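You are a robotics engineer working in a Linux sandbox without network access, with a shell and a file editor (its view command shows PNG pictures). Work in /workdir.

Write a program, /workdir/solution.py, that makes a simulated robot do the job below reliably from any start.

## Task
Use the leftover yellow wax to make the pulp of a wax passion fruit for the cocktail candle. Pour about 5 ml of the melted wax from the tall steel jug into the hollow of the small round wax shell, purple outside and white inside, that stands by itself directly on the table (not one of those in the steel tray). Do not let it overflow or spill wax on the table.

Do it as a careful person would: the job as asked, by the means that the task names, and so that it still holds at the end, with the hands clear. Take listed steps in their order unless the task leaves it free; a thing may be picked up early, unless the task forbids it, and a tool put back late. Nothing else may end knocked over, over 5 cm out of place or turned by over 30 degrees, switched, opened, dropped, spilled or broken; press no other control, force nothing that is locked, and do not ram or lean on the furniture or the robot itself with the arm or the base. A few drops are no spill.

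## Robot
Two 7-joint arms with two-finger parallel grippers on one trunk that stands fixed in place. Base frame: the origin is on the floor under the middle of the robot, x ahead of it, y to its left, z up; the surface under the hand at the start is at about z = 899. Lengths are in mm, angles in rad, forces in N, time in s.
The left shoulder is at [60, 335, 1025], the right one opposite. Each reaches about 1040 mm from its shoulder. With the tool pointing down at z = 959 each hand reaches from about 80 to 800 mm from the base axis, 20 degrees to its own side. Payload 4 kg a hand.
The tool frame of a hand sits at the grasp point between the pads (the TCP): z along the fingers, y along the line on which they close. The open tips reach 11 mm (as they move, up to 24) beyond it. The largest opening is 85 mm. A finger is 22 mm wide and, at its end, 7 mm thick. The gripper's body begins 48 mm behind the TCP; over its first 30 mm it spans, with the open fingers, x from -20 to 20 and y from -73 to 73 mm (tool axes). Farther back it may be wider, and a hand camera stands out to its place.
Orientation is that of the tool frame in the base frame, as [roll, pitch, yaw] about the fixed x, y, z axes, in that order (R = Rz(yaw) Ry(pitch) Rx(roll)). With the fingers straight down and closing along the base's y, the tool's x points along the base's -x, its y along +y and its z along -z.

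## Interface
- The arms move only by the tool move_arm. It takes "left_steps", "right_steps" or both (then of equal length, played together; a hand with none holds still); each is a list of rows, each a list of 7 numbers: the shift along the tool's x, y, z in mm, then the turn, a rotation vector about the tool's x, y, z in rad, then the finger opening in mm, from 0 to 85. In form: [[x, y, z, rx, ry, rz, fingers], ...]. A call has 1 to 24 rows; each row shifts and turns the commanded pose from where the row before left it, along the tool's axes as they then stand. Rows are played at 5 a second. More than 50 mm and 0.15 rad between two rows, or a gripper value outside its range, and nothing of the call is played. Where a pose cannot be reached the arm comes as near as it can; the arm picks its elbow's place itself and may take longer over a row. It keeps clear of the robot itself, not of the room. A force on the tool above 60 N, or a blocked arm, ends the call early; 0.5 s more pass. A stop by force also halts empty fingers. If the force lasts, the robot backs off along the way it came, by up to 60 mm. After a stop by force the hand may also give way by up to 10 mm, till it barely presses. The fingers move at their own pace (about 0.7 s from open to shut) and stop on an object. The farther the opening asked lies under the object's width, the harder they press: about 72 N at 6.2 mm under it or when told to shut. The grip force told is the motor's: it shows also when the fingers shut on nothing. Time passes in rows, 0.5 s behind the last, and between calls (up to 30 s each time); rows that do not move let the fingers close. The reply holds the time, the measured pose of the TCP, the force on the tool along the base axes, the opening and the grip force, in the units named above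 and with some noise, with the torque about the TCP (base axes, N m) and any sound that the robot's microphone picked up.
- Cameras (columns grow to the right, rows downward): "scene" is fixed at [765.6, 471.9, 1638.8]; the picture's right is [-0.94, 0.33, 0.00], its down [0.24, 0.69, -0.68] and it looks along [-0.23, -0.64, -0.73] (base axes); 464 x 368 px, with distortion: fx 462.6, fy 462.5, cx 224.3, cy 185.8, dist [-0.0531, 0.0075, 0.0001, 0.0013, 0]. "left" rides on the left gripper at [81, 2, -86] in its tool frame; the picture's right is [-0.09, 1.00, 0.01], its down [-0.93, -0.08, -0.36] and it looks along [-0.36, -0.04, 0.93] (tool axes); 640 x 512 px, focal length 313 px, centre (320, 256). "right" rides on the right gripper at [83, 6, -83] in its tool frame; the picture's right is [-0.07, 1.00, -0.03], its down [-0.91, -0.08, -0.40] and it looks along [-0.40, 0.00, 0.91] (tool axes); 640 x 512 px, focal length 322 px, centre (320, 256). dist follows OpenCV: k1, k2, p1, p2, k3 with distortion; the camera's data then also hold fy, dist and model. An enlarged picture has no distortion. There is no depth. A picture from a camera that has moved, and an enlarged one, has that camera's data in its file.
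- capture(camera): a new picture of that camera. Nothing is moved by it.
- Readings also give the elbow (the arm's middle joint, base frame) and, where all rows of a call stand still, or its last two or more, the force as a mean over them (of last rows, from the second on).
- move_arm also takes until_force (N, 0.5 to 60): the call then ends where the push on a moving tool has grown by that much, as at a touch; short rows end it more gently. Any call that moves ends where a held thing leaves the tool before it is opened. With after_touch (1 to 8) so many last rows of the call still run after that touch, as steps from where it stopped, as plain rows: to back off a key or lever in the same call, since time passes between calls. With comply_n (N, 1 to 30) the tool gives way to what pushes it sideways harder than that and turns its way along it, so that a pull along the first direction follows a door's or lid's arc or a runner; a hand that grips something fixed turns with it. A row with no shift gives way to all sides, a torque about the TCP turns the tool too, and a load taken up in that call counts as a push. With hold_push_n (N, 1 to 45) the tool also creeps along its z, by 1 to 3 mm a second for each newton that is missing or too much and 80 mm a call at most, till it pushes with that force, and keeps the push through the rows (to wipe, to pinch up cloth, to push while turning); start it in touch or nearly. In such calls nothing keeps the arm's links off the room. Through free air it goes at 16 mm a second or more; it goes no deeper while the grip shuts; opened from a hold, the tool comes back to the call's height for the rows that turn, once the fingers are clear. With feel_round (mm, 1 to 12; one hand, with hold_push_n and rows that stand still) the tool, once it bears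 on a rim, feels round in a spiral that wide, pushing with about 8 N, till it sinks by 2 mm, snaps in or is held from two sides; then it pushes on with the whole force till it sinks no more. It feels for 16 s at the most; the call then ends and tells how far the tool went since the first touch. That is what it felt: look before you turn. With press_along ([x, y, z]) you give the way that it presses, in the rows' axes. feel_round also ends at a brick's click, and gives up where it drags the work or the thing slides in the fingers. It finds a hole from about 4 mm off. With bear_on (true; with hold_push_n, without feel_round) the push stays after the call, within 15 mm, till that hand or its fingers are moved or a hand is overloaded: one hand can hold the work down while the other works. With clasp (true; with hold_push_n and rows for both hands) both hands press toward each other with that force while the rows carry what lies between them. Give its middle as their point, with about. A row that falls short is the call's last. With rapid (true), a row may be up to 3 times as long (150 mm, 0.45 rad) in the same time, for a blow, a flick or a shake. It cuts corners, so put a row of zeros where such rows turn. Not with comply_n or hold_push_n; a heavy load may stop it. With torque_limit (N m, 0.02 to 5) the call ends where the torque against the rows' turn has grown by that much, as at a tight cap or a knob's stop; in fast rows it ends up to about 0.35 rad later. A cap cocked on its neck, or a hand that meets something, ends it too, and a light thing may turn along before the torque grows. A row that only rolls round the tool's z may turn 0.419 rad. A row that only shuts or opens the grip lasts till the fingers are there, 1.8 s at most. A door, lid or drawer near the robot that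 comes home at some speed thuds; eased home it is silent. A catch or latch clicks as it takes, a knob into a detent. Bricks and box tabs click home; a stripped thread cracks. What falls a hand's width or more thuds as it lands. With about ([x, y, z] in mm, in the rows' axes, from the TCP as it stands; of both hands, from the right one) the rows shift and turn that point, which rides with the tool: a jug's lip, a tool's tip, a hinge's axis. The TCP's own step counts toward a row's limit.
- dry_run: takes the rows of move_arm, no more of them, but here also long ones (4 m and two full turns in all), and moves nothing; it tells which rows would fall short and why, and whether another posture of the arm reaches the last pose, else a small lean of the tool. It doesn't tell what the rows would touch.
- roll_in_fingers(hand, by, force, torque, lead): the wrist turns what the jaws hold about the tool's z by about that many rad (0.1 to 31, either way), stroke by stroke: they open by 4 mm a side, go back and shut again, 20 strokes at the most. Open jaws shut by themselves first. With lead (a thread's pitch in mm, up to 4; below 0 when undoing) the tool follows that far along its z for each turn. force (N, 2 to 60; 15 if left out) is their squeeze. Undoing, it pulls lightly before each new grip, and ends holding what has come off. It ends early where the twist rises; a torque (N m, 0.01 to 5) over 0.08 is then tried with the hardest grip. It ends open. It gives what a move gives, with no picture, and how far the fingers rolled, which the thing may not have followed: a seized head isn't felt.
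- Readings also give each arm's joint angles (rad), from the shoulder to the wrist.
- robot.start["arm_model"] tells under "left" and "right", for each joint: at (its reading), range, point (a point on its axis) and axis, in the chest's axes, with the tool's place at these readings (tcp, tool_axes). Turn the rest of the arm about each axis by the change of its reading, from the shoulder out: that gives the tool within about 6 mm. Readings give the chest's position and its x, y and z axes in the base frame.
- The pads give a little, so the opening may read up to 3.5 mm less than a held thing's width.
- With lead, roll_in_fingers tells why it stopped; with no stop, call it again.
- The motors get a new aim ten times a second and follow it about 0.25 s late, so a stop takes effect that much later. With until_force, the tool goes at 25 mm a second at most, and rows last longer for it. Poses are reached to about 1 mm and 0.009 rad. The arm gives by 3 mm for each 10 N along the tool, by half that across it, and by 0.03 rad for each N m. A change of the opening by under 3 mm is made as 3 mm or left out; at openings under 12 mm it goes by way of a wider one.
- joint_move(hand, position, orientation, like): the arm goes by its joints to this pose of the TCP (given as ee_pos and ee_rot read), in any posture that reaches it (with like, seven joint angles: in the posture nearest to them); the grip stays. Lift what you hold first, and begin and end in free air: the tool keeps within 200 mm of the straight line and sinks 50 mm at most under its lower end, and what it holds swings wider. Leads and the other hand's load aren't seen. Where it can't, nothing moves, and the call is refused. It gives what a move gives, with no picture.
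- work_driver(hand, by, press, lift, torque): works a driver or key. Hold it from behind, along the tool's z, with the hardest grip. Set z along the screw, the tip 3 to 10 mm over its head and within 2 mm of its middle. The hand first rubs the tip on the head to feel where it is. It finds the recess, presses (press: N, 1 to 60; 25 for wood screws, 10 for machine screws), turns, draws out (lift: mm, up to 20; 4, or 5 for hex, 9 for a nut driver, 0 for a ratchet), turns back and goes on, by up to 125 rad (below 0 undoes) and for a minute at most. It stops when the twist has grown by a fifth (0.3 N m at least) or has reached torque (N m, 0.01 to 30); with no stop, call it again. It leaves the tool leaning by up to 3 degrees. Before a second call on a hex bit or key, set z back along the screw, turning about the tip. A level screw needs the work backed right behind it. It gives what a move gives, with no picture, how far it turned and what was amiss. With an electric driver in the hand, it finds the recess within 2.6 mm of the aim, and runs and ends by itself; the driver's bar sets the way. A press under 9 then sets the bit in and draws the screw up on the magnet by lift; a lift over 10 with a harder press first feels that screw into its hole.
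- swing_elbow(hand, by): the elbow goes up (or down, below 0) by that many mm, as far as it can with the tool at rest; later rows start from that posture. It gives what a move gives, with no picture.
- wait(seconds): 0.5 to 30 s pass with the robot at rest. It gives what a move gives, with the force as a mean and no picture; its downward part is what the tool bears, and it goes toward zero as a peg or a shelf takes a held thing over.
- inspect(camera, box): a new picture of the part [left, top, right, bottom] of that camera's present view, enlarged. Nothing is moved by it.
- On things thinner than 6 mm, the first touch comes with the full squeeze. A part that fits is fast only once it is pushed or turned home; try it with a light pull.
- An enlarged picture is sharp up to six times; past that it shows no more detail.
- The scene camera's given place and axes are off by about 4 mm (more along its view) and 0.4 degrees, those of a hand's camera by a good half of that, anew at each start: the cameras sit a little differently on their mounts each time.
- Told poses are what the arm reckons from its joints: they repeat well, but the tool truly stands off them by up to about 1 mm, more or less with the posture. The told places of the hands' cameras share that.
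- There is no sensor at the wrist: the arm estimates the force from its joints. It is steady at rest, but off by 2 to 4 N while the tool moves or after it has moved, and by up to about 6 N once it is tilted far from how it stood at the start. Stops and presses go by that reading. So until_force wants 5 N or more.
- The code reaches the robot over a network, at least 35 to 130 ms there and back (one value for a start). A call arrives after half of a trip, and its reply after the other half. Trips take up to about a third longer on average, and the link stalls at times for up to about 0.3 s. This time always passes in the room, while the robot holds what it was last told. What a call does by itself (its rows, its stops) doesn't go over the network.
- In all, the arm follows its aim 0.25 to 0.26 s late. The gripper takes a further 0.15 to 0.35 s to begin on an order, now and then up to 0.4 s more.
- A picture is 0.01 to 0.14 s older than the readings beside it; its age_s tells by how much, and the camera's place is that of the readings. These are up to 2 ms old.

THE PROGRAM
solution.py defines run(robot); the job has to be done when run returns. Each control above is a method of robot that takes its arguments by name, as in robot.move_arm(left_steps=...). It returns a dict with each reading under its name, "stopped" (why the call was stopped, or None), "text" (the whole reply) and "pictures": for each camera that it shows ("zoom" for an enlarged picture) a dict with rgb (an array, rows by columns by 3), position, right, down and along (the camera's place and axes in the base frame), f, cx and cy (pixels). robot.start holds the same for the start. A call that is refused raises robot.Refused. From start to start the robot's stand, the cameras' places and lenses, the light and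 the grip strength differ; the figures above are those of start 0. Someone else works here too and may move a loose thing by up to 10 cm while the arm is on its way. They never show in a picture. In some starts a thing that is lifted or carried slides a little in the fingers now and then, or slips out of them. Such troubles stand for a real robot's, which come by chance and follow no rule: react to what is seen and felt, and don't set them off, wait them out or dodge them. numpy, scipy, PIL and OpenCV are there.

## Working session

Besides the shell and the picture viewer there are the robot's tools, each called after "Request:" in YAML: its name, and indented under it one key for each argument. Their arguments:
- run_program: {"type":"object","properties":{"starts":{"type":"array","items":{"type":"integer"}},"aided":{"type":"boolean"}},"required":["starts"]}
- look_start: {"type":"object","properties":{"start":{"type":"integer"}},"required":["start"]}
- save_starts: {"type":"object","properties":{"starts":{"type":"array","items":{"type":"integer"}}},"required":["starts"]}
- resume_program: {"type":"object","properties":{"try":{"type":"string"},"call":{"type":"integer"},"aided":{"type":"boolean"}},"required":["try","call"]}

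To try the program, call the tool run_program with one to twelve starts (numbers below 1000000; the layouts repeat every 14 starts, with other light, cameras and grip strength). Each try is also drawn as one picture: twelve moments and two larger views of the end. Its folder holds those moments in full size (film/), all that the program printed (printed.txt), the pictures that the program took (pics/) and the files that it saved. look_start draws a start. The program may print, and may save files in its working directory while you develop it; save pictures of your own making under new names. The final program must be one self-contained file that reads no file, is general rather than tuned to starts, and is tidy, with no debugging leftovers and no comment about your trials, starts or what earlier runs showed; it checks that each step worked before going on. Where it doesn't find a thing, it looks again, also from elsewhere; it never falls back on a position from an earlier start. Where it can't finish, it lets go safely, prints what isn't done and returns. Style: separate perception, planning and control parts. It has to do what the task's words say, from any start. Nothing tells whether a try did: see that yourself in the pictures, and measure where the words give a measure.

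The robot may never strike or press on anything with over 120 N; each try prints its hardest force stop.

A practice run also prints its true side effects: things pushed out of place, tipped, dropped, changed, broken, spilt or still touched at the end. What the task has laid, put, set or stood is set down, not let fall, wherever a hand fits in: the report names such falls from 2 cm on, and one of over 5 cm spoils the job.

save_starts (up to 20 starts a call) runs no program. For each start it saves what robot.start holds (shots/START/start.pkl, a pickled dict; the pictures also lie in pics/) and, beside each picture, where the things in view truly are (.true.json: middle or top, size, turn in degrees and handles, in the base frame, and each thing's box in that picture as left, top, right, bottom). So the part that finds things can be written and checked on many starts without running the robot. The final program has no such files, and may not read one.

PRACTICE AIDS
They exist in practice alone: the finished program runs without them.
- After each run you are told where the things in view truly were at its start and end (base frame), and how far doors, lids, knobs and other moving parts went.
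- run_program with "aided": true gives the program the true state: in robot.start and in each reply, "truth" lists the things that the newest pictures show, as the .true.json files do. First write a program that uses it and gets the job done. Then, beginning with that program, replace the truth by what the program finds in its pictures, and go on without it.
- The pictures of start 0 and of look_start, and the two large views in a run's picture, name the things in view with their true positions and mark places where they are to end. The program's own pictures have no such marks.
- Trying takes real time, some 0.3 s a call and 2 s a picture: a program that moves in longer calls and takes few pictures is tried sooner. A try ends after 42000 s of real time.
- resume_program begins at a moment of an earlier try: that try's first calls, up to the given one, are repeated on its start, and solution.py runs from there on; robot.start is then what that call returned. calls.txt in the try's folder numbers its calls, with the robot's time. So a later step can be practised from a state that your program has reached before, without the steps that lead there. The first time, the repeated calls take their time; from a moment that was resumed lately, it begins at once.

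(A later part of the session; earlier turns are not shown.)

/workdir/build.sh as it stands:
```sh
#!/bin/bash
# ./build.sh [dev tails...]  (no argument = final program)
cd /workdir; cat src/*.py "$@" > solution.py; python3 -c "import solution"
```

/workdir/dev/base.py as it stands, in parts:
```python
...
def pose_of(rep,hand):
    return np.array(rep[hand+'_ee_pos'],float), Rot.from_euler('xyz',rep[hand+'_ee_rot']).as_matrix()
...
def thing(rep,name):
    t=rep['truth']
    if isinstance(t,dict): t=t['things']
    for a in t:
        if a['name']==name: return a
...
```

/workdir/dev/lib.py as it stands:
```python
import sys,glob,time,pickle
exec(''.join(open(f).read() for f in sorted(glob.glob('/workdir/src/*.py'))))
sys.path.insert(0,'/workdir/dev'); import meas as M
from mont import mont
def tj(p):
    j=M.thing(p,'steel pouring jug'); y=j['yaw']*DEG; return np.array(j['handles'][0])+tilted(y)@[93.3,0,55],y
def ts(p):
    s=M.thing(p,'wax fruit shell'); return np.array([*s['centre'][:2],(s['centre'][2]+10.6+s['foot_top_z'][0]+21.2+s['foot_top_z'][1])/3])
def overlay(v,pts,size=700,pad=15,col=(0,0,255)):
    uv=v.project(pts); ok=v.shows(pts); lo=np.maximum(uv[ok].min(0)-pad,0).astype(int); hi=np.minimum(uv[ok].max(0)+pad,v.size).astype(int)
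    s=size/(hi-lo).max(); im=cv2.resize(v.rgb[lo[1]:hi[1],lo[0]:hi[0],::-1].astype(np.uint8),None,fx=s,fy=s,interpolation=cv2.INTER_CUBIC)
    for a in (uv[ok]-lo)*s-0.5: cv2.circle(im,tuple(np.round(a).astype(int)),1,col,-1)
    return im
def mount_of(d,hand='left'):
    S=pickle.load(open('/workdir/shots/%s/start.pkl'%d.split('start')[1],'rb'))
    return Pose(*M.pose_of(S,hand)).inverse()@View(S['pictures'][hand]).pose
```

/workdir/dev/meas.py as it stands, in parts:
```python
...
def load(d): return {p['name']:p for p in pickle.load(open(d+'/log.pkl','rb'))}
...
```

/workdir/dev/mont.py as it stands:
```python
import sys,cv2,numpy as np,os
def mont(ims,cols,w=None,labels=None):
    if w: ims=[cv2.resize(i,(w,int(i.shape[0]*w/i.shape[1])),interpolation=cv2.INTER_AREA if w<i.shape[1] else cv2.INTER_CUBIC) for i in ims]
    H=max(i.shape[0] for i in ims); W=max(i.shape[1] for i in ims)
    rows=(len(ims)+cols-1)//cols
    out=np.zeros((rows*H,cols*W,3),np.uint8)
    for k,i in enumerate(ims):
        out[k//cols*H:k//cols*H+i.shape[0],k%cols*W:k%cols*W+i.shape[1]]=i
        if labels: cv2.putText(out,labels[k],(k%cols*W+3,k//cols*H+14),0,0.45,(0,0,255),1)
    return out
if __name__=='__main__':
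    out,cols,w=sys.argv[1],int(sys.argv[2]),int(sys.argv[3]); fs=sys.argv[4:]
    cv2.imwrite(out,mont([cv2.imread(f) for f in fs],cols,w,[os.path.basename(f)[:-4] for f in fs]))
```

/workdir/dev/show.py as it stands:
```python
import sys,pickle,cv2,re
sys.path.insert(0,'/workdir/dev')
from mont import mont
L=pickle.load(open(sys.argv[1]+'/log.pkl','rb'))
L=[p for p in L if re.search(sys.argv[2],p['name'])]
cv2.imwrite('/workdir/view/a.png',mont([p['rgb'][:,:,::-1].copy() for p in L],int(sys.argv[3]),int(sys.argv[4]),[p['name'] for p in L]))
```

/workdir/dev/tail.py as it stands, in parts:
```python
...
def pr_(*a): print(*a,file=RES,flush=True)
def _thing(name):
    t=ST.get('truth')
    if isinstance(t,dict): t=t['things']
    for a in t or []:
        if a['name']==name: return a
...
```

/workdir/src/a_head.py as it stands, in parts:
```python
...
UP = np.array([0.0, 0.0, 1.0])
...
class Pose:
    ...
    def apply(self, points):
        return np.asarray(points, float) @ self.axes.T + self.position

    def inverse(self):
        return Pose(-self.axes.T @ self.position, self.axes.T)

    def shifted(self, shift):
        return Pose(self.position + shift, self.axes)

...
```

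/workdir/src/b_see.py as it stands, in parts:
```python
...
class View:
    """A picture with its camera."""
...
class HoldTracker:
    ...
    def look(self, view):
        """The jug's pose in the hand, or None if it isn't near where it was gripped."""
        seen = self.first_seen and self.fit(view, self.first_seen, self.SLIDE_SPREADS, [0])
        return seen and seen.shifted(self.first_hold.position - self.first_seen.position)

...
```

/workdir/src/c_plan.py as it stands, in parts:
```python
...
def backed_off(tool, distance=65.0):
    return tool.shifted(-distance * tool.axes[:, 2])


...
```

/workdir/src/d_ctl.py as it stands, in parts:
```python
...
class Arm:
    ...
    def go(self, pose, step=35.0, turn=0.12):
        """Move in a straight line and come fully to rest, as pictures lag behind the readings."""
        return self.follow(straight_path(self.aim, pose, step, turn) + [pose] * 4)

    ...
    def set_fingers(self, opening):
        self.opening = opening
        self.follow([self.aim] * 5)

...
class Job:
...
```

View /workdir/view/a.png

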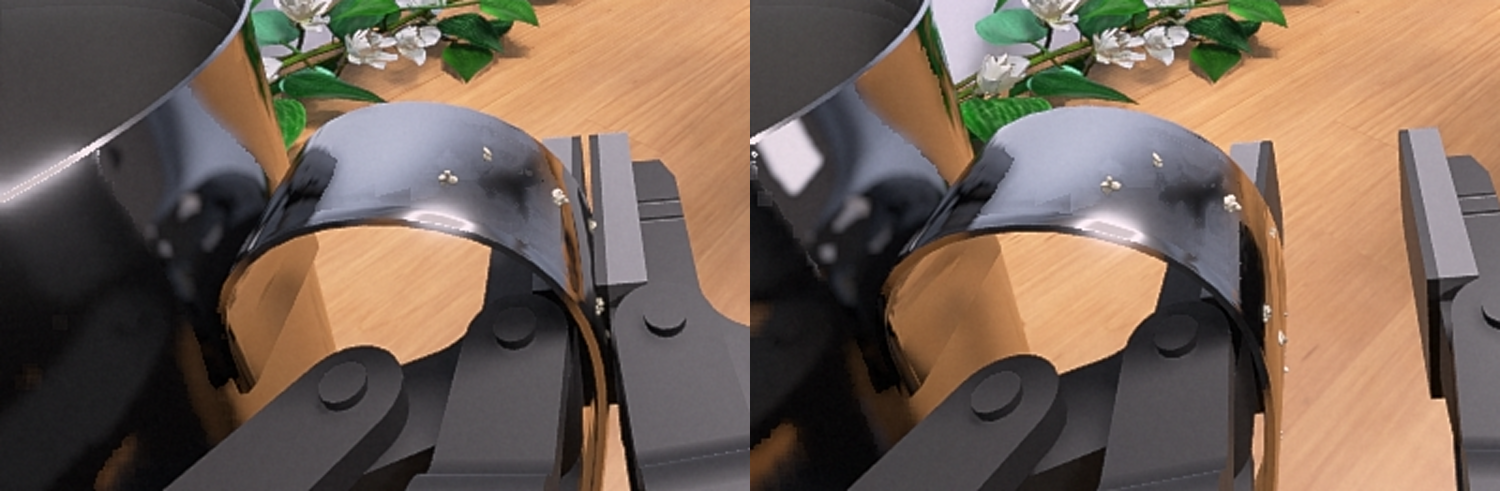

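```bash
cd /workdir && cat > dev/t20.py <<'EOF'
from lib import *
import json
np.set_printoptions(suppress=True,precision=1)
for d in sorted(glob.glob('/workdir/runs/02[0-3]*')):
    L=pickle.load(open(d+'/log.pkl','rb')); T=[]
    for p in L:
        try: T.append((p['name'],M.thing(p,'steel pouring jug')))
        except Exception: pass
    T=[t for t in T if t[1]]
    H=[p for p in L if 'check_hold' in p['name']][-1]
    h=Pose(*M.pose_of(H['read'],'left')).inverse().apply(M.thing(H,'steel pouring jug')['handles'][0])
    print(d[14:],T[-1][0],np.array(T[-1][1]['centre'])-T[0][1]['centre'],T[-1][1]['yaw']-T[0][1]['yaw'],'last hold',h,H['read']['left_gripper_width'])
def V(d,n):
    p=json.load(open(f'{d}/pics/{n}.json')); p['rgb']=cv2.imread(f'{d}/pics/{n}.png')[:,:,::-1]; return View(p)
d='/workdir/runs/024_start200'
fs=['029_left','049_left','056_left','086_left','101_left','108_left']
cv2.imwrite('/workdir/view/a.png',mont([cv2.imread(f'{d}/pics/{f}.png')[180:,:450] for f in fs],3,450,fs))
EOF
cd dev && python3 t20.py; grep -n . ../runs/024_start200/calls.txt | sed -n '40,100p' | cut -d: -f2 | tr '\n' ';'
```

```text
020_start11 039_dump [-132.  428.  183.] 4.0 last hold [-10.7   0.   -1.6] 2.9
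020_start13 040_dump [-125.  432.  197.] -11.0 last hold [-9.  -0.7  3.9] 2.9
020_start7 050_dump [-143.  478.  194.] 24.0 last hold [-11.7  -0.5  -4.9] 2.4
020_start9 054_dump [-146.  456.  191.] 20.0 last hold [-9.2 -0.5  2.1] 2.9
021_start42 056_top [2. 3. 0.] 2.0 last hold [-13.1  -1.1 -15. ] 2.5
021_start43 063_top [ 7. -5.  0.] -4.0 last hold [-11.6  -0.8 -21.8] 3.3
021_start44 048_top [ 7. -1.  0.] -3.0 last hold [-12.   -0.8 -17.4] 3.6
021_start45 048_top [0. 2. 0.] 1.0 last hold [-9.8 -0.8  2. ] 2.8
022_start19 045_top [-2.  1.  0.] 0.0 last hold [-11.9  -0.1  -4.3] 2.9
022_start21 041_top [0. 1. 0.] 0.0 last hold [-9.8 -1.6  3.8] 2.7
022_start27 047_top [-2.  0.  0.] 0.0 last hold [-8.5 -0.4  5. ] 2.8
022_start42 054_top [-2.  0.  0.] 1.0 last hold [-11.6  -0.7   3.8] 2.9
022_start43 053_top [0. 1. 0.] 1.0 last hold [-9.4 -0.2  4.2] 2.7
022_start44 062_top [0. 4. 0.] 1.0 last hold [-9.6 -0.1  3.2] 2.8
023_start46 128_top [-1.  2.  0.] 2.0 last hold [-10.   -0.4   2.4] 2.8
023_start47 131_top [-4. -2.  0.] 0.0 last hold [-9.9 -0.2  1.8] 2.8
023_start48 117_top [-8.  0.  0.] 1.0 last hold [-11.8  -0.3   4. ] 2.8
40 81.2 s move_arm;41 86.6 s move_arm;42 89.3 s move_arm;43 89.3 s capture;44 91.2 s move_arm;45 91.2 s capture;46 93.1 s move_arm;47 95.1 s move_arm;48 97.6 s move_arm;49 99.8 s move_arm;50 102.9 s move_arm;51 108.3 s move_arm;52 108.4 s capture;53 111.6 s move_arm;54 111.6 s inspect;55 114.5 s move_arm;56 114.5 s inspect;57 114.6 s capture;58 117.8 s move_arm;59 117.8 s inspect;60 121.6 s move_arm;61 121.6 s inspect;62 125.2 s move_arm;63 125.3 s inspect;64 128.2 s move_arm;65 128.2 s inspect;66 131.2 s move_arm;67 133.5 s move_arm;68 133.6 s inspect;69 134.0 s capture;70 136.9 s move_arm;71 136.9 s inspect;72 139.1 s move_arm;73 139.2 s capture;74 144.6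 s move_arm;75 147.6 s move_arm;76 147.6 s inspect;77 147.7 s capture;78 149.7 s move_arm;79 153.7 s move_arm;80 153.7 s inspect;81 153.8 s capture;82 155.5 s move_arm;83 161.1 s move_arm;84 163.2 s move_arm;85 163.3 s capture;86 165.1 s move_arm;87 165.2 s capture;88 167.0 s move_arm;89 169.0 s move_arm;90 171.5 s move_arm;91 173.7 s move_arm;92 177.0 s move_arm;93 181.8 s move_arm;94 181.8 s capture;95 184.3 s move_arm;96 184.4 s capture;97 187.7 s move_arm;98 187.7 s capture;99 190.9 s move_arm;100 191.0 s inspect;
```

View /workdir/view/a.png

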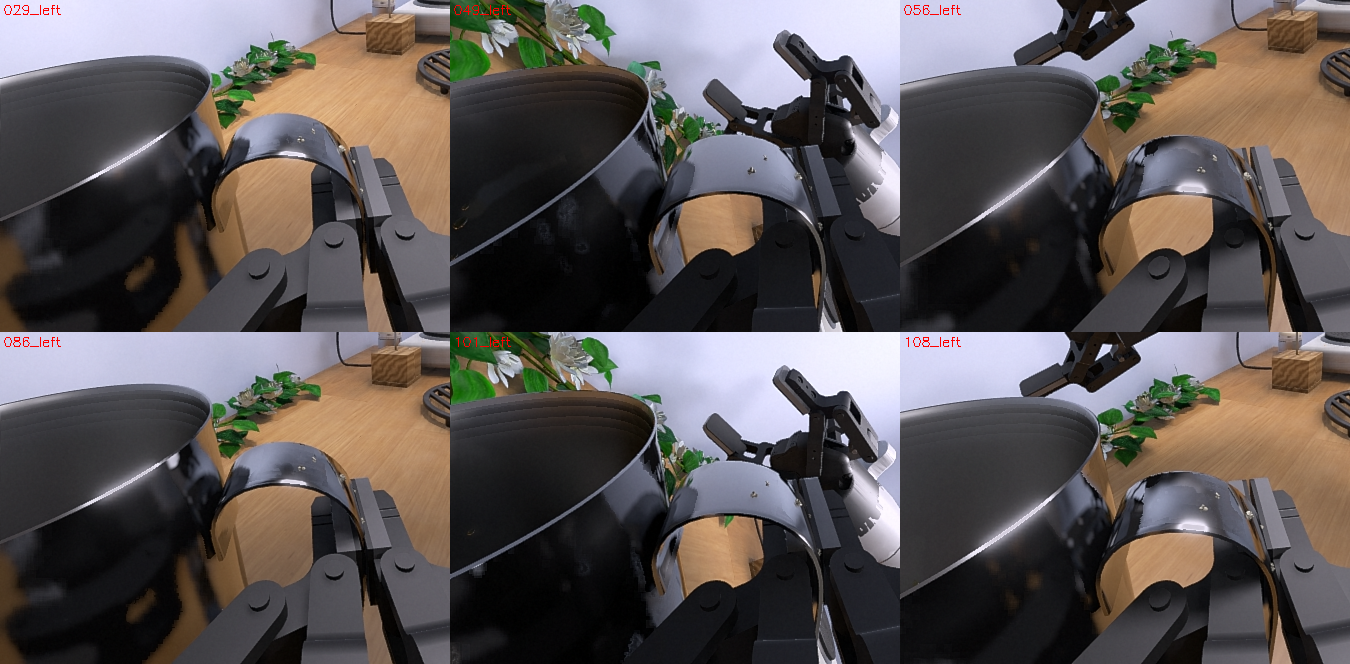

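```bash
cd /workdir && cat > dev/x7.py <<'EOF'

def setup(robot):
    j=Job.__new__(Job); j.robot=robot
    st=dict(robot.wait(seconds=0.5)); st['pictures']={h:robot.capture(camera=h)['pictures'][h] for h in('left','right')}; robot.start=st
    j.left,j.right=Arm(robot,'left'),Arm(robot,'right'); j.left.opening=0
    def snap(tag):
        j.left.look(); t=_thing('steel pouring jug'); r=ST['read']
        pr_(tag,'w',j.left.width,'g',r['left_grasp_force'],'F',j.left.pose.axes.T@r['left_wrist_force'],'M',j.left.pose.axes.T@r['left_moment']*10,'jug',t['centre'],t['yaw'],t.get('foot_top_z'),'handle in tool',j.left.pose.inverse().apply(t['handles'][0]))
    return j,snap
EOF
cat > dev/x8.py <<'EOF'
def _run(robot):
    j,snap=setup(robot)
    snap('held')
    j.left.set_fingers(13); snap('open13')
    j.left.set_fingers(22); snap('open')
    for k in range(6):
        j.left.go(j.left.aim.shifted(-2*UP)); snap('down')
    for k in range(3):
        j.left.go(backed_off(j.left.aim,15),step=8); snap('back')
EOF
./build.sh dev/tail.py dev/x7.py dev/x8.py
```

```text
(no output)
```

Request:
resume_program:
  try: "024_start202"
  call: 88
  aided: true

```text
start 202: the program ran to its end; ended at 175 s after 26 calls; force stops 0; side effects: pot is still touched; picture: runs/026_start202/film.png
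truly, at the start (base frame, mm): steel pouring jug middle [725.0, -168.0, 968.0], turned 38.0 degrees; wax fruit shell middle [818.0, -89.0, 901.0], turned -78.0 degrees; waxy teaspoon middle [574.0, -309.0, 897.0], turned -53.0 degrees; kitchen scale tare button middle [599.0, 364.0, 910.0], slid to -0.0 (shut 0.0, open 2.0)
truly, at the end (base frame, mm): steel pouring jug middle [719.0, -152.0, 971.0], turned 15.0 degrees; wax fruit shell middle [818.0, -89.0, 901.0], turned -78.0 degrees; garland stem middle [944.0, -268.0, 916.0], turned to 0.1 degrees (shut 0.0, open 70.0); garland stem middle [939.0, -349.0, 921.0], turned to 0.0 degrees (shut 0.0, open 70.0); garland stem middle [953.0, -196.0, 922.0], turned to 0.0 degrees (shut 0.0, open 70.0); waxy teaspoon middle [574.0, -309.0, 897.0], turned -53.0 degrees; garland stem middle [924.0, -416.0, 916.0], turned to 0.6 degrees (shut 0.0, open 70.0); silk flower garland middle [947.0, -118.0, 916.0], turned -94.0 degrees; garland stem middle [930.0, -505.0, 923.0], turned to 0.0 degrees (shut 0.0, open 70.0); garland stem middle [961.0, -38.0, 920.0], turned to 0.0 degrees (shut 0.0, open 70.0); cocktail glass candle middle [873.0, 29.0, 993.0], turned -48.0 degrees; cardboard wick holder middle [874.0, 31.0, 1057.0], turned -48.0 degrees; garland stem middle [927.0, -584.0, 916.0], turned to -0.0 degrees (shut 0.0, open 70.0); garland stem middle [960.0, 47.0, 917.0], turned to 0.4 degrees (shut 0.0, open 70.0); dial thermometer middle [777.0, -713.0, 997.0], turned -115.0 degrees; garland stem middle [977.0, 131.0, 916.0], turned to 0.0 degrees (shut 0.0, open 70.0)
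truly, parts that move: kitchen scale tare button slides from 0 (shut) to 2 (open) mm: -0 at the start, -0 to -0 on the way, -0 at the end; garland stem turns from 0 (shut) to 70 (open) degrees: 0.1 at the start, 0.1 to 0.1 on the way, 0.1 at the end; garland stem turns from 0 (shut) to 70 (open) degrees: 0 at the start, 0 to 0 on the way, 0 at the end; garland stem turns from 0 (shut) to 70 (open) degrees: 0 at the start, 0 to 0 on the way, 0 at the end; garland stem turns from 0 (shut) to 70 (open) degrees: 0.6 at the start, 0.6 to 0.6 on the way, 0.6 at the end; garland stem turns from 0 (shut) to 70 (open) degrees: 0 at the start, 0 to 0 on the way, 0 at the end; garland stem turns from 0 (shut) to 70 (open) degrees: 0 at the start, 0 to 0 on the way, 0 at the end; garland stem turns from 0 (shut) to 70 (open) degrees: -0 at the start, -0 to -0 on the way, -0 at the end
```

Request:
resume_program:
  try: "024_start200"
  call: 88
  aided: true

```text
start 200: the program ran to its end; ended at 188 s after 26 calls; force stops 0; side effects: pot is still touched; picture: runs/027_start200/film.png
truly, at the start (base frame, mm): steel pouring jug middle [666.0, -97.0, 985.0], turned 29.0 degrees; wax fruit shell middle [783.0, -7.0, 918.0], turned -94.0 degrees; waxy teaspoon middle [513.0, -222.0, 913.0], turned 16.0 degrees
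truly, at the end (base frame, mm): steel pouring jug middle [662.0, -87.0, 987.0], turned 5.0 degrees; wax fruit shell middle [783.0, -7.0, 918.0], turned -94.0 degrees; garland stem middle [902.0, -195.0, 932.0], turned to 0.1 degrees (shut 0.0, open 70.0); garland stem middle [897.0, -273.0, 937.0], turned to -0.0 degrees (shut 0.0, open 70.0); waxy teaspoon middle [513.0, -222.0, 913.0], turned 16.0 degrees; garland stem middle [911.0, -124.0, 937.0], turned to -0.0 degrees (shut 0.0, open 70.0); garland stem middle [882.0, -339.0, 932.0], turned to 0.6 degrees (shut 0.0, open 70.0); silk flower garland middle [905.0, -48.0, 932.0], turned -94.0 degrees; garland stem middle [888.0, -426.0, 939.0], turned to -0.0 degrees (shut 0.0, open 70.0); garland stem middle [919.0, 30.0, 936.0], turned to 0.0 degrees (shut 0.0, open 70.0); cocktail glass candle middle [794.0, 134.0, 1010.0], turned -112.0 degrees; cardboard wick holder middle [797.0, 134.0, 1073.0], turned -112.0 degrees; garland stem middle [884.0, -503.0, 932.0], turned to -0.0 degrees (shut 0.0, open 70.0); garland stem middle [918.0, 114.0, 933.0], turned to 0.4 degrees (shut 0.0, open 70.0); garland stem middle [935.0, 195.0, 932.0], turned to 0.0 degrees (shut 0.0, open 70.0); trivet middle [570.0, -545.0, 916.0], turned -54.0 degrees
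truly, parts that move: kitchen scale tare button slides from 0 (shut) to 2 (open) mm: -0 at the start, -0 to -0 on the way, -0 at the end; garland stem turns from 0 (shut) to 70 (open) degrees: -0 at the start, -0 to -0 on the way, -0 at the end; garland stem turns from 0 (shut) to 70 (open) degrees: 0.1 at the start, 0.1 to 0.1 on the way, 0.1 at the end; garland stem turns from 0 (shut) to 70 (open) degrees: 0 at the start, 0 to 0 on the way, 0 at the end; garland stem turns from 0 (shut) to 70 (open) degrees: -0 at the start, -0 to -0 on the way, -0 at the end; garland stem turns from 0 (shut) to 70 (open) degrees: 0.4 at the start, 0.4 to 0.4 on the way, 0.4 at the end; garland stem turns from 0 (shut) to 70 (open) degrees: 0.6 at the start, 0.6 to 0.6 on the way, 0.6 at the end; garland stem turns from 0 (shut) to 70 (open) degrees: 0 at the start, 0 to 0 on the way, 0 at the end
```

```bash
cd /workdir && cat runs/026*/res.txt runs/027*/res.txt | cut -c1-200
```

```text
held w 2.3 g 68.5 F [-2.1  1.4 -1.6] M [ 4.  -4.6 -5.8] jug [724.0, -165.0, 970.0] 38.0 [891.0, 1049.0] handle in tool [-11.    0.   -9.7]
open13 w 12.9 g 0.5 F [-1.2  1.  -0.1] M [ 3.8 -5.9 -5.6] jug [727.0, -162.0, 969.0] 38.0 [890.0, 1048.0] handle in tool [-10.9  -6.2  -9.2]
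open w 22.0 g 0.0 F [-1.6  1.5 -0.1] M [ 3.4 -5.6 -5.7] jug [731.0, -159.0, 969.0] 38.0 [890.0, 1048.0] handle in tool [-11.1 -10.3  -9.7]
down w 22.0 g 0.0 F [ 1.7  1.6 -0.4] M [ 2.6 -4.2 -4.5] jug [731.0, -159.0, 969.0] 38.0 [889.0, 1049.0] handle in tool [-11.2  -9.9  -9.5]
down w 22.0 g 0.1 F [ 4.1  1.8 -1.5] M [ 2.4 -4.7 -3.5] jug [730.0, -159.0, 969.0] 38.0 [889.0, 1049.0] handle in tool [-10.6 -10.8  -9.7]
down w 22.0 g 0.0 F [ 5.2  2.  -1.1] M [ 2.9 -5.4 -3.6] jug [731.0, -159.0, 969.0] 39.0 [888.0, 1049.0] handle in tool [-11.3 -10.2  -8.7]
down w 21.7 g 0.2 F [ 7.1  2.9 -1.4] M [ 3.  -5.7 -3.3] jug [731.0, -159.0, 969.0] 39.0 [888.0, 1050.0] handle in tool [-11.1  -9.6  -9.3]
down w 21.7 g 0.1 F [ 8.1  3.2 -1.4] M [ 3.  -5.2 -2.6] jug [730.0, -159.0, 969.0] 39.0 [888.0, 1050.0] handle in tool [-10.5 -10.5  -9.1]
down w 21.7 g 0.0 F [ 8.4  4.1 -2. ] M [ 3.7 -4.7 -2.8] jug [729.0, -160.0, 969.0] 39.0 [887.0, 1051.0] handle in tool [-10.9 -10.4  -9.4]
back w 22.0 g 0.1 F [ 4.3  0.7 -1.8] M [ 1.5 -5.  -0.9] jug [728.0, -150.0, 971.0] 35.0 [880.0, 1062.0] handle in tool [-11.5 -10.8  -9.5]
back w 22.0 g 0.4 F [1.7 0.4 0.1] M [ 2.5 -5.  -1.6] jug [725.0, -150.0, 971.0] 25.0 [879.0, 1063.0] handle in tool [-11.2  -9.3  -8.4]
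back w 22.0 g 0.0 F [2.2 0.1 0.8] M [ 2.7 -3.9 -1.7] jug [719.0, -152.0, 971.0] 15.0 [880.0, 1062.0] handle in tool [-10.9  -8.4  -8.4]
held w 2.3 g 77.5 F [ 2.   0.1 -0.6] M [-0.   0.3 -0.1] jug [665.0, -94.0, 985.0] 31.0 [906.0, 1063.0] handle in tool [-11.5  -0.9 -12.6]
open13 w 12.8 g 0.0 F [-0.7 -0.7  2. ] M [ 0.3 -0.  -1.8] jug [670.0, -91.0, 985.0] 31.0 [906.0, 1065.0] handle in tool [-11.4  -6.9 -12.5]
open w 22.0 g 0.0 F [-3.3  1.3 -1.8] M [ 0.7  3.5 -2.3] jug [673.0, -89.0, 985.0] 31.0 [906.0, 1063.0] handle in tool [-11.3 -11.4 -12.3]
down w 22.0 g 0.0 F [ 2.5  4.  -1.9] M [3.3 0.9 0. ] jug [673.0, -89.0, 985.0] 31.0 [906.0, 1064.0] handle in tool [-12.2 -11.5 -12.1]
down w 22.0 g 0.0 F [ 4.   3.6 -2.5] M [2.  1.5 1.1] jug [673.0, -89.0, 985.0] 31.0 [906.0, 1064.0] handle in tool [-12.  -10.9 -12.5]
down w 22.0 g 0.0 F [ 5.8  3.9 -1.7] M [2.  0.3 1.7] jug [672.0, -90.0, 985.0] 32.0 [905.0, 1065.0] handle in tool [-11.4 -10.6 -12. ]
down w 21.5 g 0.1 F [ 6.8  3.9 -3.6] M [1.4 1.  1.5] jug [672.0, -90.0, 985.0] 32.0 [905.0, 1066.0] handle in tool [-12.1 -11.2 -12.3]
down w 21.5 g 0.0 F [ 9.3  3.7 -3.1] M [ 0.  -0.2  1.9] jug [671.0, -91.0, 986.0] 32.0 [904.0, 1067.0] handle in tool [-12.1 -10.7 -12.3]
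down w 21.5 g 0.0 F [10.   2.8 -3. ] M [-2.2  0.7  2.5] jug [670.0, -92.0, 986.0] 32.0 [903.0, 1069.0] handle in tool [-11.6 -10.5 -11.9]
back w 22.0 g 0.1 F [3.  1.3 1. ] M [-1.1  0.6  0.8] jug [670.0, -81.0, 988.0] 27.0 [896.0, 1080.0] handle in tool [-12.4 -11.6 -11.7]
back w 22.0 g 0.3 F [-2.1 -2.   2.1] M [-1.2  4.7  1.4] jug [669.0, -89.0, 988.0] 12.0 [897.0, 1078.0] handle in tool [-8.5 -7.6 -8.2]
back w 22.0 g 0.5 F [-1.8 -2.4  3.1] M [-2.3  2.7  2. ] jug [662.0, -87.0, 987.0] 5.0 [898.0, 1077.0] handle in tool [-7.7 -7.3 -7.9]
```

```bash
cd /workdir && cat > dev/x8.py <<'EOF'
def _run(robot):
    j,snap=setup(robot)
    j.left.set_fingers(22); snap('open')
    for w in (32,42,52,62,72,82):
        j.left.opening=w; a=j.left.aim
        j.left.go(a.shifted(5*a.axes[:,1]+1.5*a.axes[:,2])); snap('wide')
    j.left.go(j.left.aim.shifted(-6*a.axes[:,1])); snap('in')
    for k in range(2):
        j.left.go(backed_off(j.left.aim,25),step=8); snap('back')
EOF
./build.sh dev/tail.py dev/x7.py dev/x8.py
```

```text
(no output)
```

Request:
resume_program:
  try: "024_start202"
  call: 88
  aided: true

```text
start 202: the program ran to its end; ended at 174 s after 23 calls; force stops 0; side effects: none; picture: runs/028_start202/film.png
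truly, at the start (base frame, mm): steel pouring jug middle [725.0, -168.0, 968.0], turned 38.0 degrees; wax fruit shell middle [818.0, -89.0, 901.0], turned -78.0 degrees; waxy teaspoon middle [574.0, -309.0, 897.0], turned -53.0 degrees; kitchen scale tare button middle [599.0, 364.0, 910.0], slid to -0.0 (shut 0.0, open 2.0)
truly, at the end (base frame, mm): steel pouring jug middle [728.0, -158.0, 968.0], turned 40.0 degrees; wax fruit shell middle [818.0, -89.0, 901.0], turned -78.0 degrees; garland stem middle [944.0, -268.0, 916.0], turned to 0.1 degrees (shut 0.0, open 70.0); garland stem middle [939.0, -349.0, 921.0], turned to 0.0 degrees (shut 0.0, open 70.0); waxy teaspoon middle [574.0, -309.0, 897.0], turned -53.0 degrees; garland stem middle [953.0, -196.0, 922.0], turned to 0.0 degrees (shut 0.0, open 70.0); garland stem middle [924.0, -416.0, 916.0], turned to 0.6 degrees (shut 0.0, open 70.0); silk flower garland middle [947.0, -118.0, 916.0], turned -94.0 degrees; garland stem middle [930.0, -505.0, 923.0], turned to 0.0 degrees (shut 0.0, open 70.0); garland stem middle [961.0, -38.0, 920.0], turned to 0.0 degrees (shut 0.0, open 70.0); cocktail glass candle middle [873.0, 29.0, 993.0], turned -48.0 degrees; cardboard wick holder middle [874.0, 31.0, 1057.0], turned -48.0 degrees; garland stem middle [927.0, -584.0, 916.0], turned to -0.0 degrees (shut 0.0, open 70.0); garland stem middle [960.0, 47.0, 917.0], turned to 0.4 degrees (shut 0.0, open 70.0); dial thermometer middle [777.0, -713.0, 997.0], turned -115.0 degrees; trivet middle [547.0, -629.0, 899.0], turned -81.0 degrees
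truly, parts that move: kitchen scale tare button slides from 0 (shut) to 2 (open) mm: -0 at the start, -0 to -0 on the way, -0 at the end; garland stem turns from 0 (shut) to 70 (open) degrees: 0.1 at the start, 0.1 to 0.1 on the way, 0.1 at the end; garland stem turns from 0 (shut) to 70 (open) degrees: 0 at the start, 0 to 0 on the way, 0 at the end; garland stem turns from 0 (shut) to 70 (open) degrees: 0 at the start, 0 to 0 on the way, 0 at the end; garland stem turns from 0 (shut) to 70 (open) degrees: 0.6 at the start, 0.6 to 0.6 on the way, 0.6 at the end; garland stem turns from 0 (shut) to 70 (open) degrees: 0 at the start, 0 to 0 on the way, 0 at the end; garland stem turns from 0 (shut) to 70 (open) degrees: 0 at the start, 0 to 0 on the way, 0 at the end; garland stem turns from 0 (shut) to 70 (open) degrees: -0 at the start, -0 to -0 on the way, -0 at the end
```

```bash
cd /workdir && cat runs/028*/res.txt | cut -c1-200; python3 dev/show.py runs/028_start202 '00[2468]' 4 380
```

```text
open w 22.0 g 0.5 F [-0.6  1.1 -0.9] M [ 3.9 -6.  -5.4] jug [731.0, -159.0, 969.0] 38.0 [890.0, 1048.0] handle in tool [-10.8 -10.3  -9.8]
wide w 31.9 g 0.0 F [-0.1  1.1 -0.5] M [ 1.9 -5.2 -5.8] jug [731.0, -160.0, 969.0] 38.0 [890.0, 1048.0] handle in tool [-10.7 -15.  -10. ]
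wide w 42.2 g 0.0 F [-1.4 -0.5 -1.2] M [ 0.8 -4.7 -6.8] jug [732.0, -159.0, 969.0] 38.0 [890.0, 1048.0] handle in tool [-10.8 -20.5 -12. ]
wide w 52.1 g 0.1 F [-0.5  0.3 -0.9] M [ 1.8 -4.2 -6.1] jug [731.0, -160.0, 969.0] 38.0 [890.0, 1048.0] handle in tool [-10.5 -25.1 -12.8]
wide w 61.9 g 0.1 F [-0.2  0.9  0. ] M [ 2.5 -5.8 -7.9] jug [731.0, -159.0, 969.0] 39.0 [890.0, 1048.0] handle in tool [-10.9 -30.6 -15.3]
wide w 71.8 g 0.0 F [-0.5  1.  -1.4] M [ 1.2 -2.7 -6. ] jug [730.0, -158.0, 969.0] 39.0 [890.0, 1047.0] handle in tool [-11.5 -34.9 -17.7]
wide w 82.1 g 0.1 F [ 0.9  0.4 -1.3] M [ 1.  -4.  -2.1] jug [728.0, -158.0, 968.0] 40.0 [890.0, 1046.0] handle in tool [-13.  -38.5 -18.8]
in w 82.1 g 0.0 F [ 0.5  0.7 -1.1] M [ 2.3 -3.7 -3.8] jug [728.0, -158.0, 968.0] 40.0 [890.0, 1046.0] handle in tool [-12.1 -32.7 -19.4]
back w 82.1 g 0.1 F [ 2.4  0.5 -0.8] M [ 2.7 -5.3 -2.3] jug [728.0, -158.0, 968.0] 40.0 [890.0, 1046.0] handle in tool [-12.7 -33.    5.7]
back w 82.1 g 0.0 F [ 2.1  0.2 -1. ] M [ 2.1 -6.  -1.5] jug [728.0, -158.0, 968.0] 40.0 [890.0, 1046.0] handle in tool [-12.9 -32.8  30.5]
```

View /workdir/view/a.png

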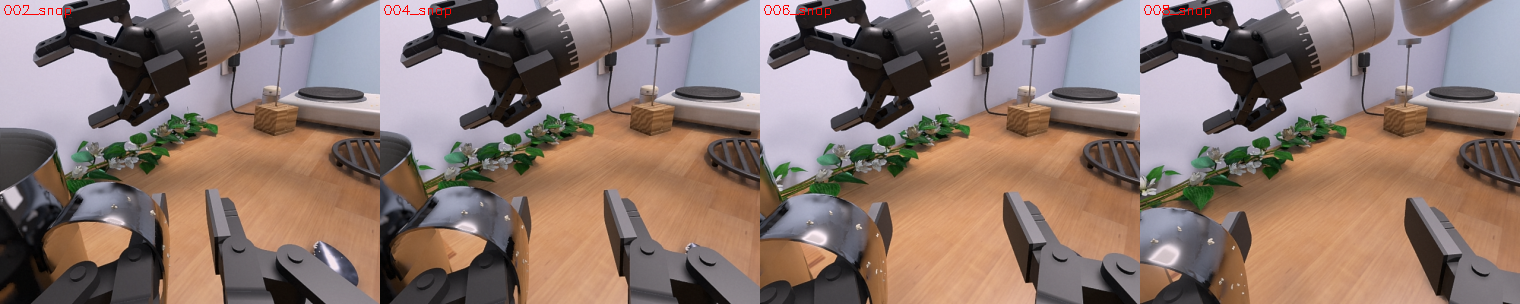

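```bash
cd /workdir; cat > dev/t19.py <<'EOF'
import numpy as np
rng=np.random.default_rng(0)
ex=lambda d:(max(d,0.04)/1.8)**0.45
def sim(gap,leeway,c0,c1,bs,br,b0,tn=0.15,gn=0.17):
    onset=rng.uniform(79.3,81.7); tilt=78.9; v=0; g=0; n=0; att=0
    while True:
        att+=1; bias=rng.normal(0,0.3); err=0; slid=0; tilt-=br*(b0+(1-b0)*g/5); dt=14; dry=0
        if att>30: return v,n,att
        while True:
            k=rng.poisson(dt/gap); dt=6; slid+=rng.uniform(3,7,k).sum()
            if k or rng.random()<0.07: err=rng.normal(0,0.25); tilt-=bs*(b0+(1-b0)*g/5)
            if slid>leeway: break
            e=tilt+bias+err+rng.normal(0,tn)-onset; d=1.8*max(e,0)**(1/0.45); v+=d; onset+=d/13; n+=1
            r=0 if v<0.7 else v+rng.normal(0,gn*min(1,0.3+d))
            dose=r-g; g=r
            dry=dry+1 if dose<0.15 else 0
            step=0.33 if r==0 else min(0.7*(ex(np.clip((5-r)/2,0.2,0.6))-ex(dose)),c0+c1*max(0,dry-1))
            tilt+=dose/13+step
            if g>4.7:
                g=v+rng.normal(0,0.06)
                if g>4.7: return v,n,att
for gap in (1e9,25,12):
  for args in [(9,.12,0,.35,.8,.4),(13,.12,0,.35,.8,.25),(13,.12,.08,.35,.8,.25),(13,.12,.08,.25,.7,.25),(13,.12,1,.25,.7,.25),(13,.12,1,.2,.6,.25)]:
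    R=np.array([sim(gap,*args) for _ in range(1500)])
    print(gap,args,'v %.2f p99 %.2f >6: %.3f >7.3: %.3f n %.1f att %.1f >15: %.3f'%(R[:,0].mean(),np.percentile(R[:,0],99),(R[:,0]>6).mean(),(R[:,0]>7.3).mean(),R[:,1].mean(),R[:,2].mean(),(R[:,2]>15).mean()))
EOF
python3 dev/t19.py
```

```text
1000000000.0 (9, 0.12, 0, 0.35, 0.8, 0.4) v 5.05 p99 6.06 >6: 0.013 >7.3: 0.000 n 16.6 att 1.0 >15: 0.000
1000000000.0 (13, 0.12, 0, 0.35, 0.8, 0.25) v 5.05 p99 5.97 >6: 0.008 >7.3: 0.000 n 16.0 att 1.0 >15: 0.000
1000000000.0 (13, 0.12, 0.08, 0.35, 0.8, 0.25) v 5.05 p99 5.96 >6: 0.008 >7.3: 0.000 n 15.8 att 1.0 >15: 0.000
1000000000.0 (13, 0.12, 0.08, 0.25, 0.7, 0.25) v 5.08 p99 6.30 >6: 0.020 >7.3: 0.001 n 15.6 att 1.0 >15: 0.000
1000000000.0 (13, 0.12, 1, 0.25, 0.7, 0.25) v 5.06 p99 6.07 >6: 0.011 >7.3: 0.001 n 15.5 att 1.0 >15: 0.000
1000000000.0 (13, 0.12, 1, 0.2, 0.6, 0.25) v 5.08 p99 6.22 >6: 0.024 >7.3: 0.001 n 15.3 att 1.0 >15: 0.000
25 (9, 0.12, 0, 0.35, 0.8, 0.4) v 4.34 p99 5.83 >6: 0.006 >7.3: 0.000 n 107.9 att 14.9 >15: 0.417
25 (13, 0.12, 0, 0.35, 0.8, 0.25) v 4.80 p99 6.13 >6: 0.015 >7.3: 0.002 n 91.2 att 8.9 >15: 0.223
25 (13, 0.12, 0.08, 0.35, 0.8, 0.25) v 5.02 p99 6.20 >6: 0.020 >7.3: 0.001 n 34.6 att 3.7 >15: 0.037
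25 (13, 0.12, 0.08, 0.25, 0.7, 0.25) v 5.06 p99 6.46 >6: 0.025 >7.3: 0.006 n 23.8 att 2.8 >15: 0.007
25 (13, 0.12, 1, 0.25, 0.7, 0.25) v 5.07 p99 6.50 >6: 0.033 >7.3: 0.003 n 22.7 att 2.7 >15: 0.007
25 (13, 0.12, 1, 0.2, 0.6, 0.25) v 5.08 p99 6.77 >6: 0.031 >7.3: 0.007 n 19.1 att 2.4 >15: 0.000
12 (9, 0.12, 0, 0.35, 0.8, 0.4) v 2.51 p99 5.40 >6: 0.004 >7.3: 0.001 n 78.8 att 28.6 >15: 0.907
12 (13, 0.12, 0, 0.35, 0.8, 0.25) v 3.24 p99 5.81 >6: 0.007 >7.3: 0.001 n 111.5 att 25.7 >15: 0.805
12 (13, 0.12, 0.08, 0.35, 0.8, 0.25) v 4.23 p99 5.79 >6: 0.006 >7.3: 0.001 n 88.4 att 20.5 >15: 0.593
12 (13, 0.12, 0.08, 0.25, 0.7, 0.25) v 4.69 p99 6.37 >6: 0.016 >7.3: 0.002 n 65.8 att 15.5 >15: 0.403
12 (13, 0.12, 1, 0.25, 0.7, 0.25) v 4.79 p99 6.56 >6: 0.021 >7.3: 0.006 n 62.7 att 14.7 >15: 0.374
12 (13, 0.12, 1, 0.2, 0.6, 0.25) v 4.94 p99 6.80 >6: 0.038 >7.3: 0.005 n 47.2 att 11.2 >15: 0.243
```

```bash
cd /workdir && cat > dev/t19.py <<'EOF'
import numpy as np
rng=np.random.default_rng(0)
ex=lambda d:(max(d,0.04)/1.8)**0.45
def sim(gap,leeway,c0,fade,bs,br,b0,tn=0.15,gn=0.17):
    onset=rng.uniform(79.3,81.7); tilt=78.9; v=0; g=0; n=0; att=0; c=0
    while True:
        att+=1; bias=rng.normal(0,0.3); err=0; slid=0; c=max(c,br*(b0+(1-b0)*g/5)); dt=14
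        if att>30: return v,n,att
        while True:
            k=rng.poisson(dt/gap); dt=6; slid+=rng.uniform(3,7,k).sum()
            if k or rng.random()<0.07: err=rng.normal(0,0.2); c=max(c,bs*(b0+(1-b0)*g/5))
            if slid>leeway: break
            e=tilt-c+bias+err+rng.normal(0,tn)-onset; d=1.8*max(e,0)**(1/0.45); v+=d; onset+=d/13; n+=1
            r=0 if v<0.7 else v+rng.normal(0,gn*min(1,0.3+d))
            dose=r-g; g=r
            if dose>0.25: tilt-=c; c=0
            c=max(0,c-fade)
            step=0.3 if r==0 else min(0.7*(ex(np.clip((5-r)/2,0.2,0.6))-ex(dose)),c0)
            tilt+=dose/13+step
            if g>4.7:
                g=v+rng.normal(0,0.06)
                if g>4.7: return v,n,att
for gap in (1e9,25,12):
  for args in [(13,.12,.1,.35,.8,1),(13,.12,.05,.35,.8,1),(13,.12,0,.35,.8,1),(13,.12,0,.4,1,1),(13,.12,.1,.35,1,1)]:
    R=np.array([sim(gap,*args) for _ in range(3000)])
    print(gap,args,'v %.2f p99 %.2f >6: %.3f >7.3: %.3f n %.1f att %.1f >15: %.3f'%(R[:,0].mean(),np.percentile(R[:,0],99),(R[:,0]>6).mean(),(R[:,0]>7.3).mean(),R[:,1].mean(),R[:,2].mean(),(R[:,2]>15).mean()))
EOF
python3 dev/t19.py
```

```text
1000000000.0 (13, 0.12, 0.1, 0.35, 0.8, 1) v 5.05 p99 5.99 >6: 0.009 >7.3: 0.000 n 16.1 att 1.0 >15: 0.000
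1000000000.0 (13, 0.12, 0.05, 0.35, 0.8, 1) v 5.05 p99 5.98 >6: 0.009 >7.3: 0.000 n 17.1 att 1.0 >15: 0.000
1000000000.0 (13, 0.12, 0, 0.35, 0.8, 1) v 5.05 p99 6.02 >6: 0.011 >7.3: 0.000 n 19.0 att 1.0 >15: 0.000
1000000000.0 (13, 0.12, 0, 0.4, 1, 1) v 5.04 p99 5.98 >6: 0.010 >7.3: 0.000 n 19.9 att 1.0 >15: 0.000
1000000000.0 (13, 0.12, 0.1, 0.35, 1, 1) v 5.05 p99 5.90 >6: 0.007 >7.3: 0.000 n 16.3 att 1.0 >15: 0.000
25 (13, 0.12, 0.1, 0.35, 0.8, 1) v 5.05 p99 6.13 >6: 0.018 >7.3: 0.001 n 20.5 att 2.5 >15: 0.000
25 (13, 0.12, 0.05, 0.35, 0.8, 1) v 5.05 p99 6.25 >6: 0.017 >7.3: 0.002 n 22.2 att 2.6 >15: 0.000
25 (13, 0.12, 0, 0.35, 0.8, 1) v 5.05 p99 6.40 >6: 0.021 >7.3: 0.006 n 24.9 att 2.9 >15: 0.000
25 (13, 0.12, 0, 0.4, 1, 1) v 5.05 p99 6.31 >6: 0.025 >7.3: 0.003 n 27.7 att 3.1 >15: 0.000
25 (13, 0.12, 0.1, 0.35, 1, 1) v 5.05 p99 6.17 >6: 0.018 >7.3: 0.001 n 21.6 att 2.6 >15: 0.000
12 (13, 0.12, 0.1, 0.35, 0.8, 1) v 5.08 p99 6.60 >6: 0.030 >7.3: 0.006 n 25.6 att 6.4 >15: 0.007
12 (13, 0.12, 0.05, 0.35, 0.8, 1) v 5.08 p99 7.01 >6: 0.041 >7.3: 0.006 n 27.8 att 6.9 >15: 0.012
12 (13, 0.12, 0, 0.35, 0.8, 1) v 5.12 p99 7.46 >6: 0.059 >7.3: 0.013 n 30.1 att 7.4 >15: 0.016
12 (13, 0.12, 0, 0.4, 1, 1) v 5.13 p99 7.60 >6: 0.063 >7.3: 0.014 n 34.8 att 8.5 >15: 0.042
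12 (13, 0.12, 0.1, 0.35, 1, 1) v 5.07 p99 6.46 >6: 0.032 >7.3: 0.003 n 28.2 att 6.9 >15: 0.012
```

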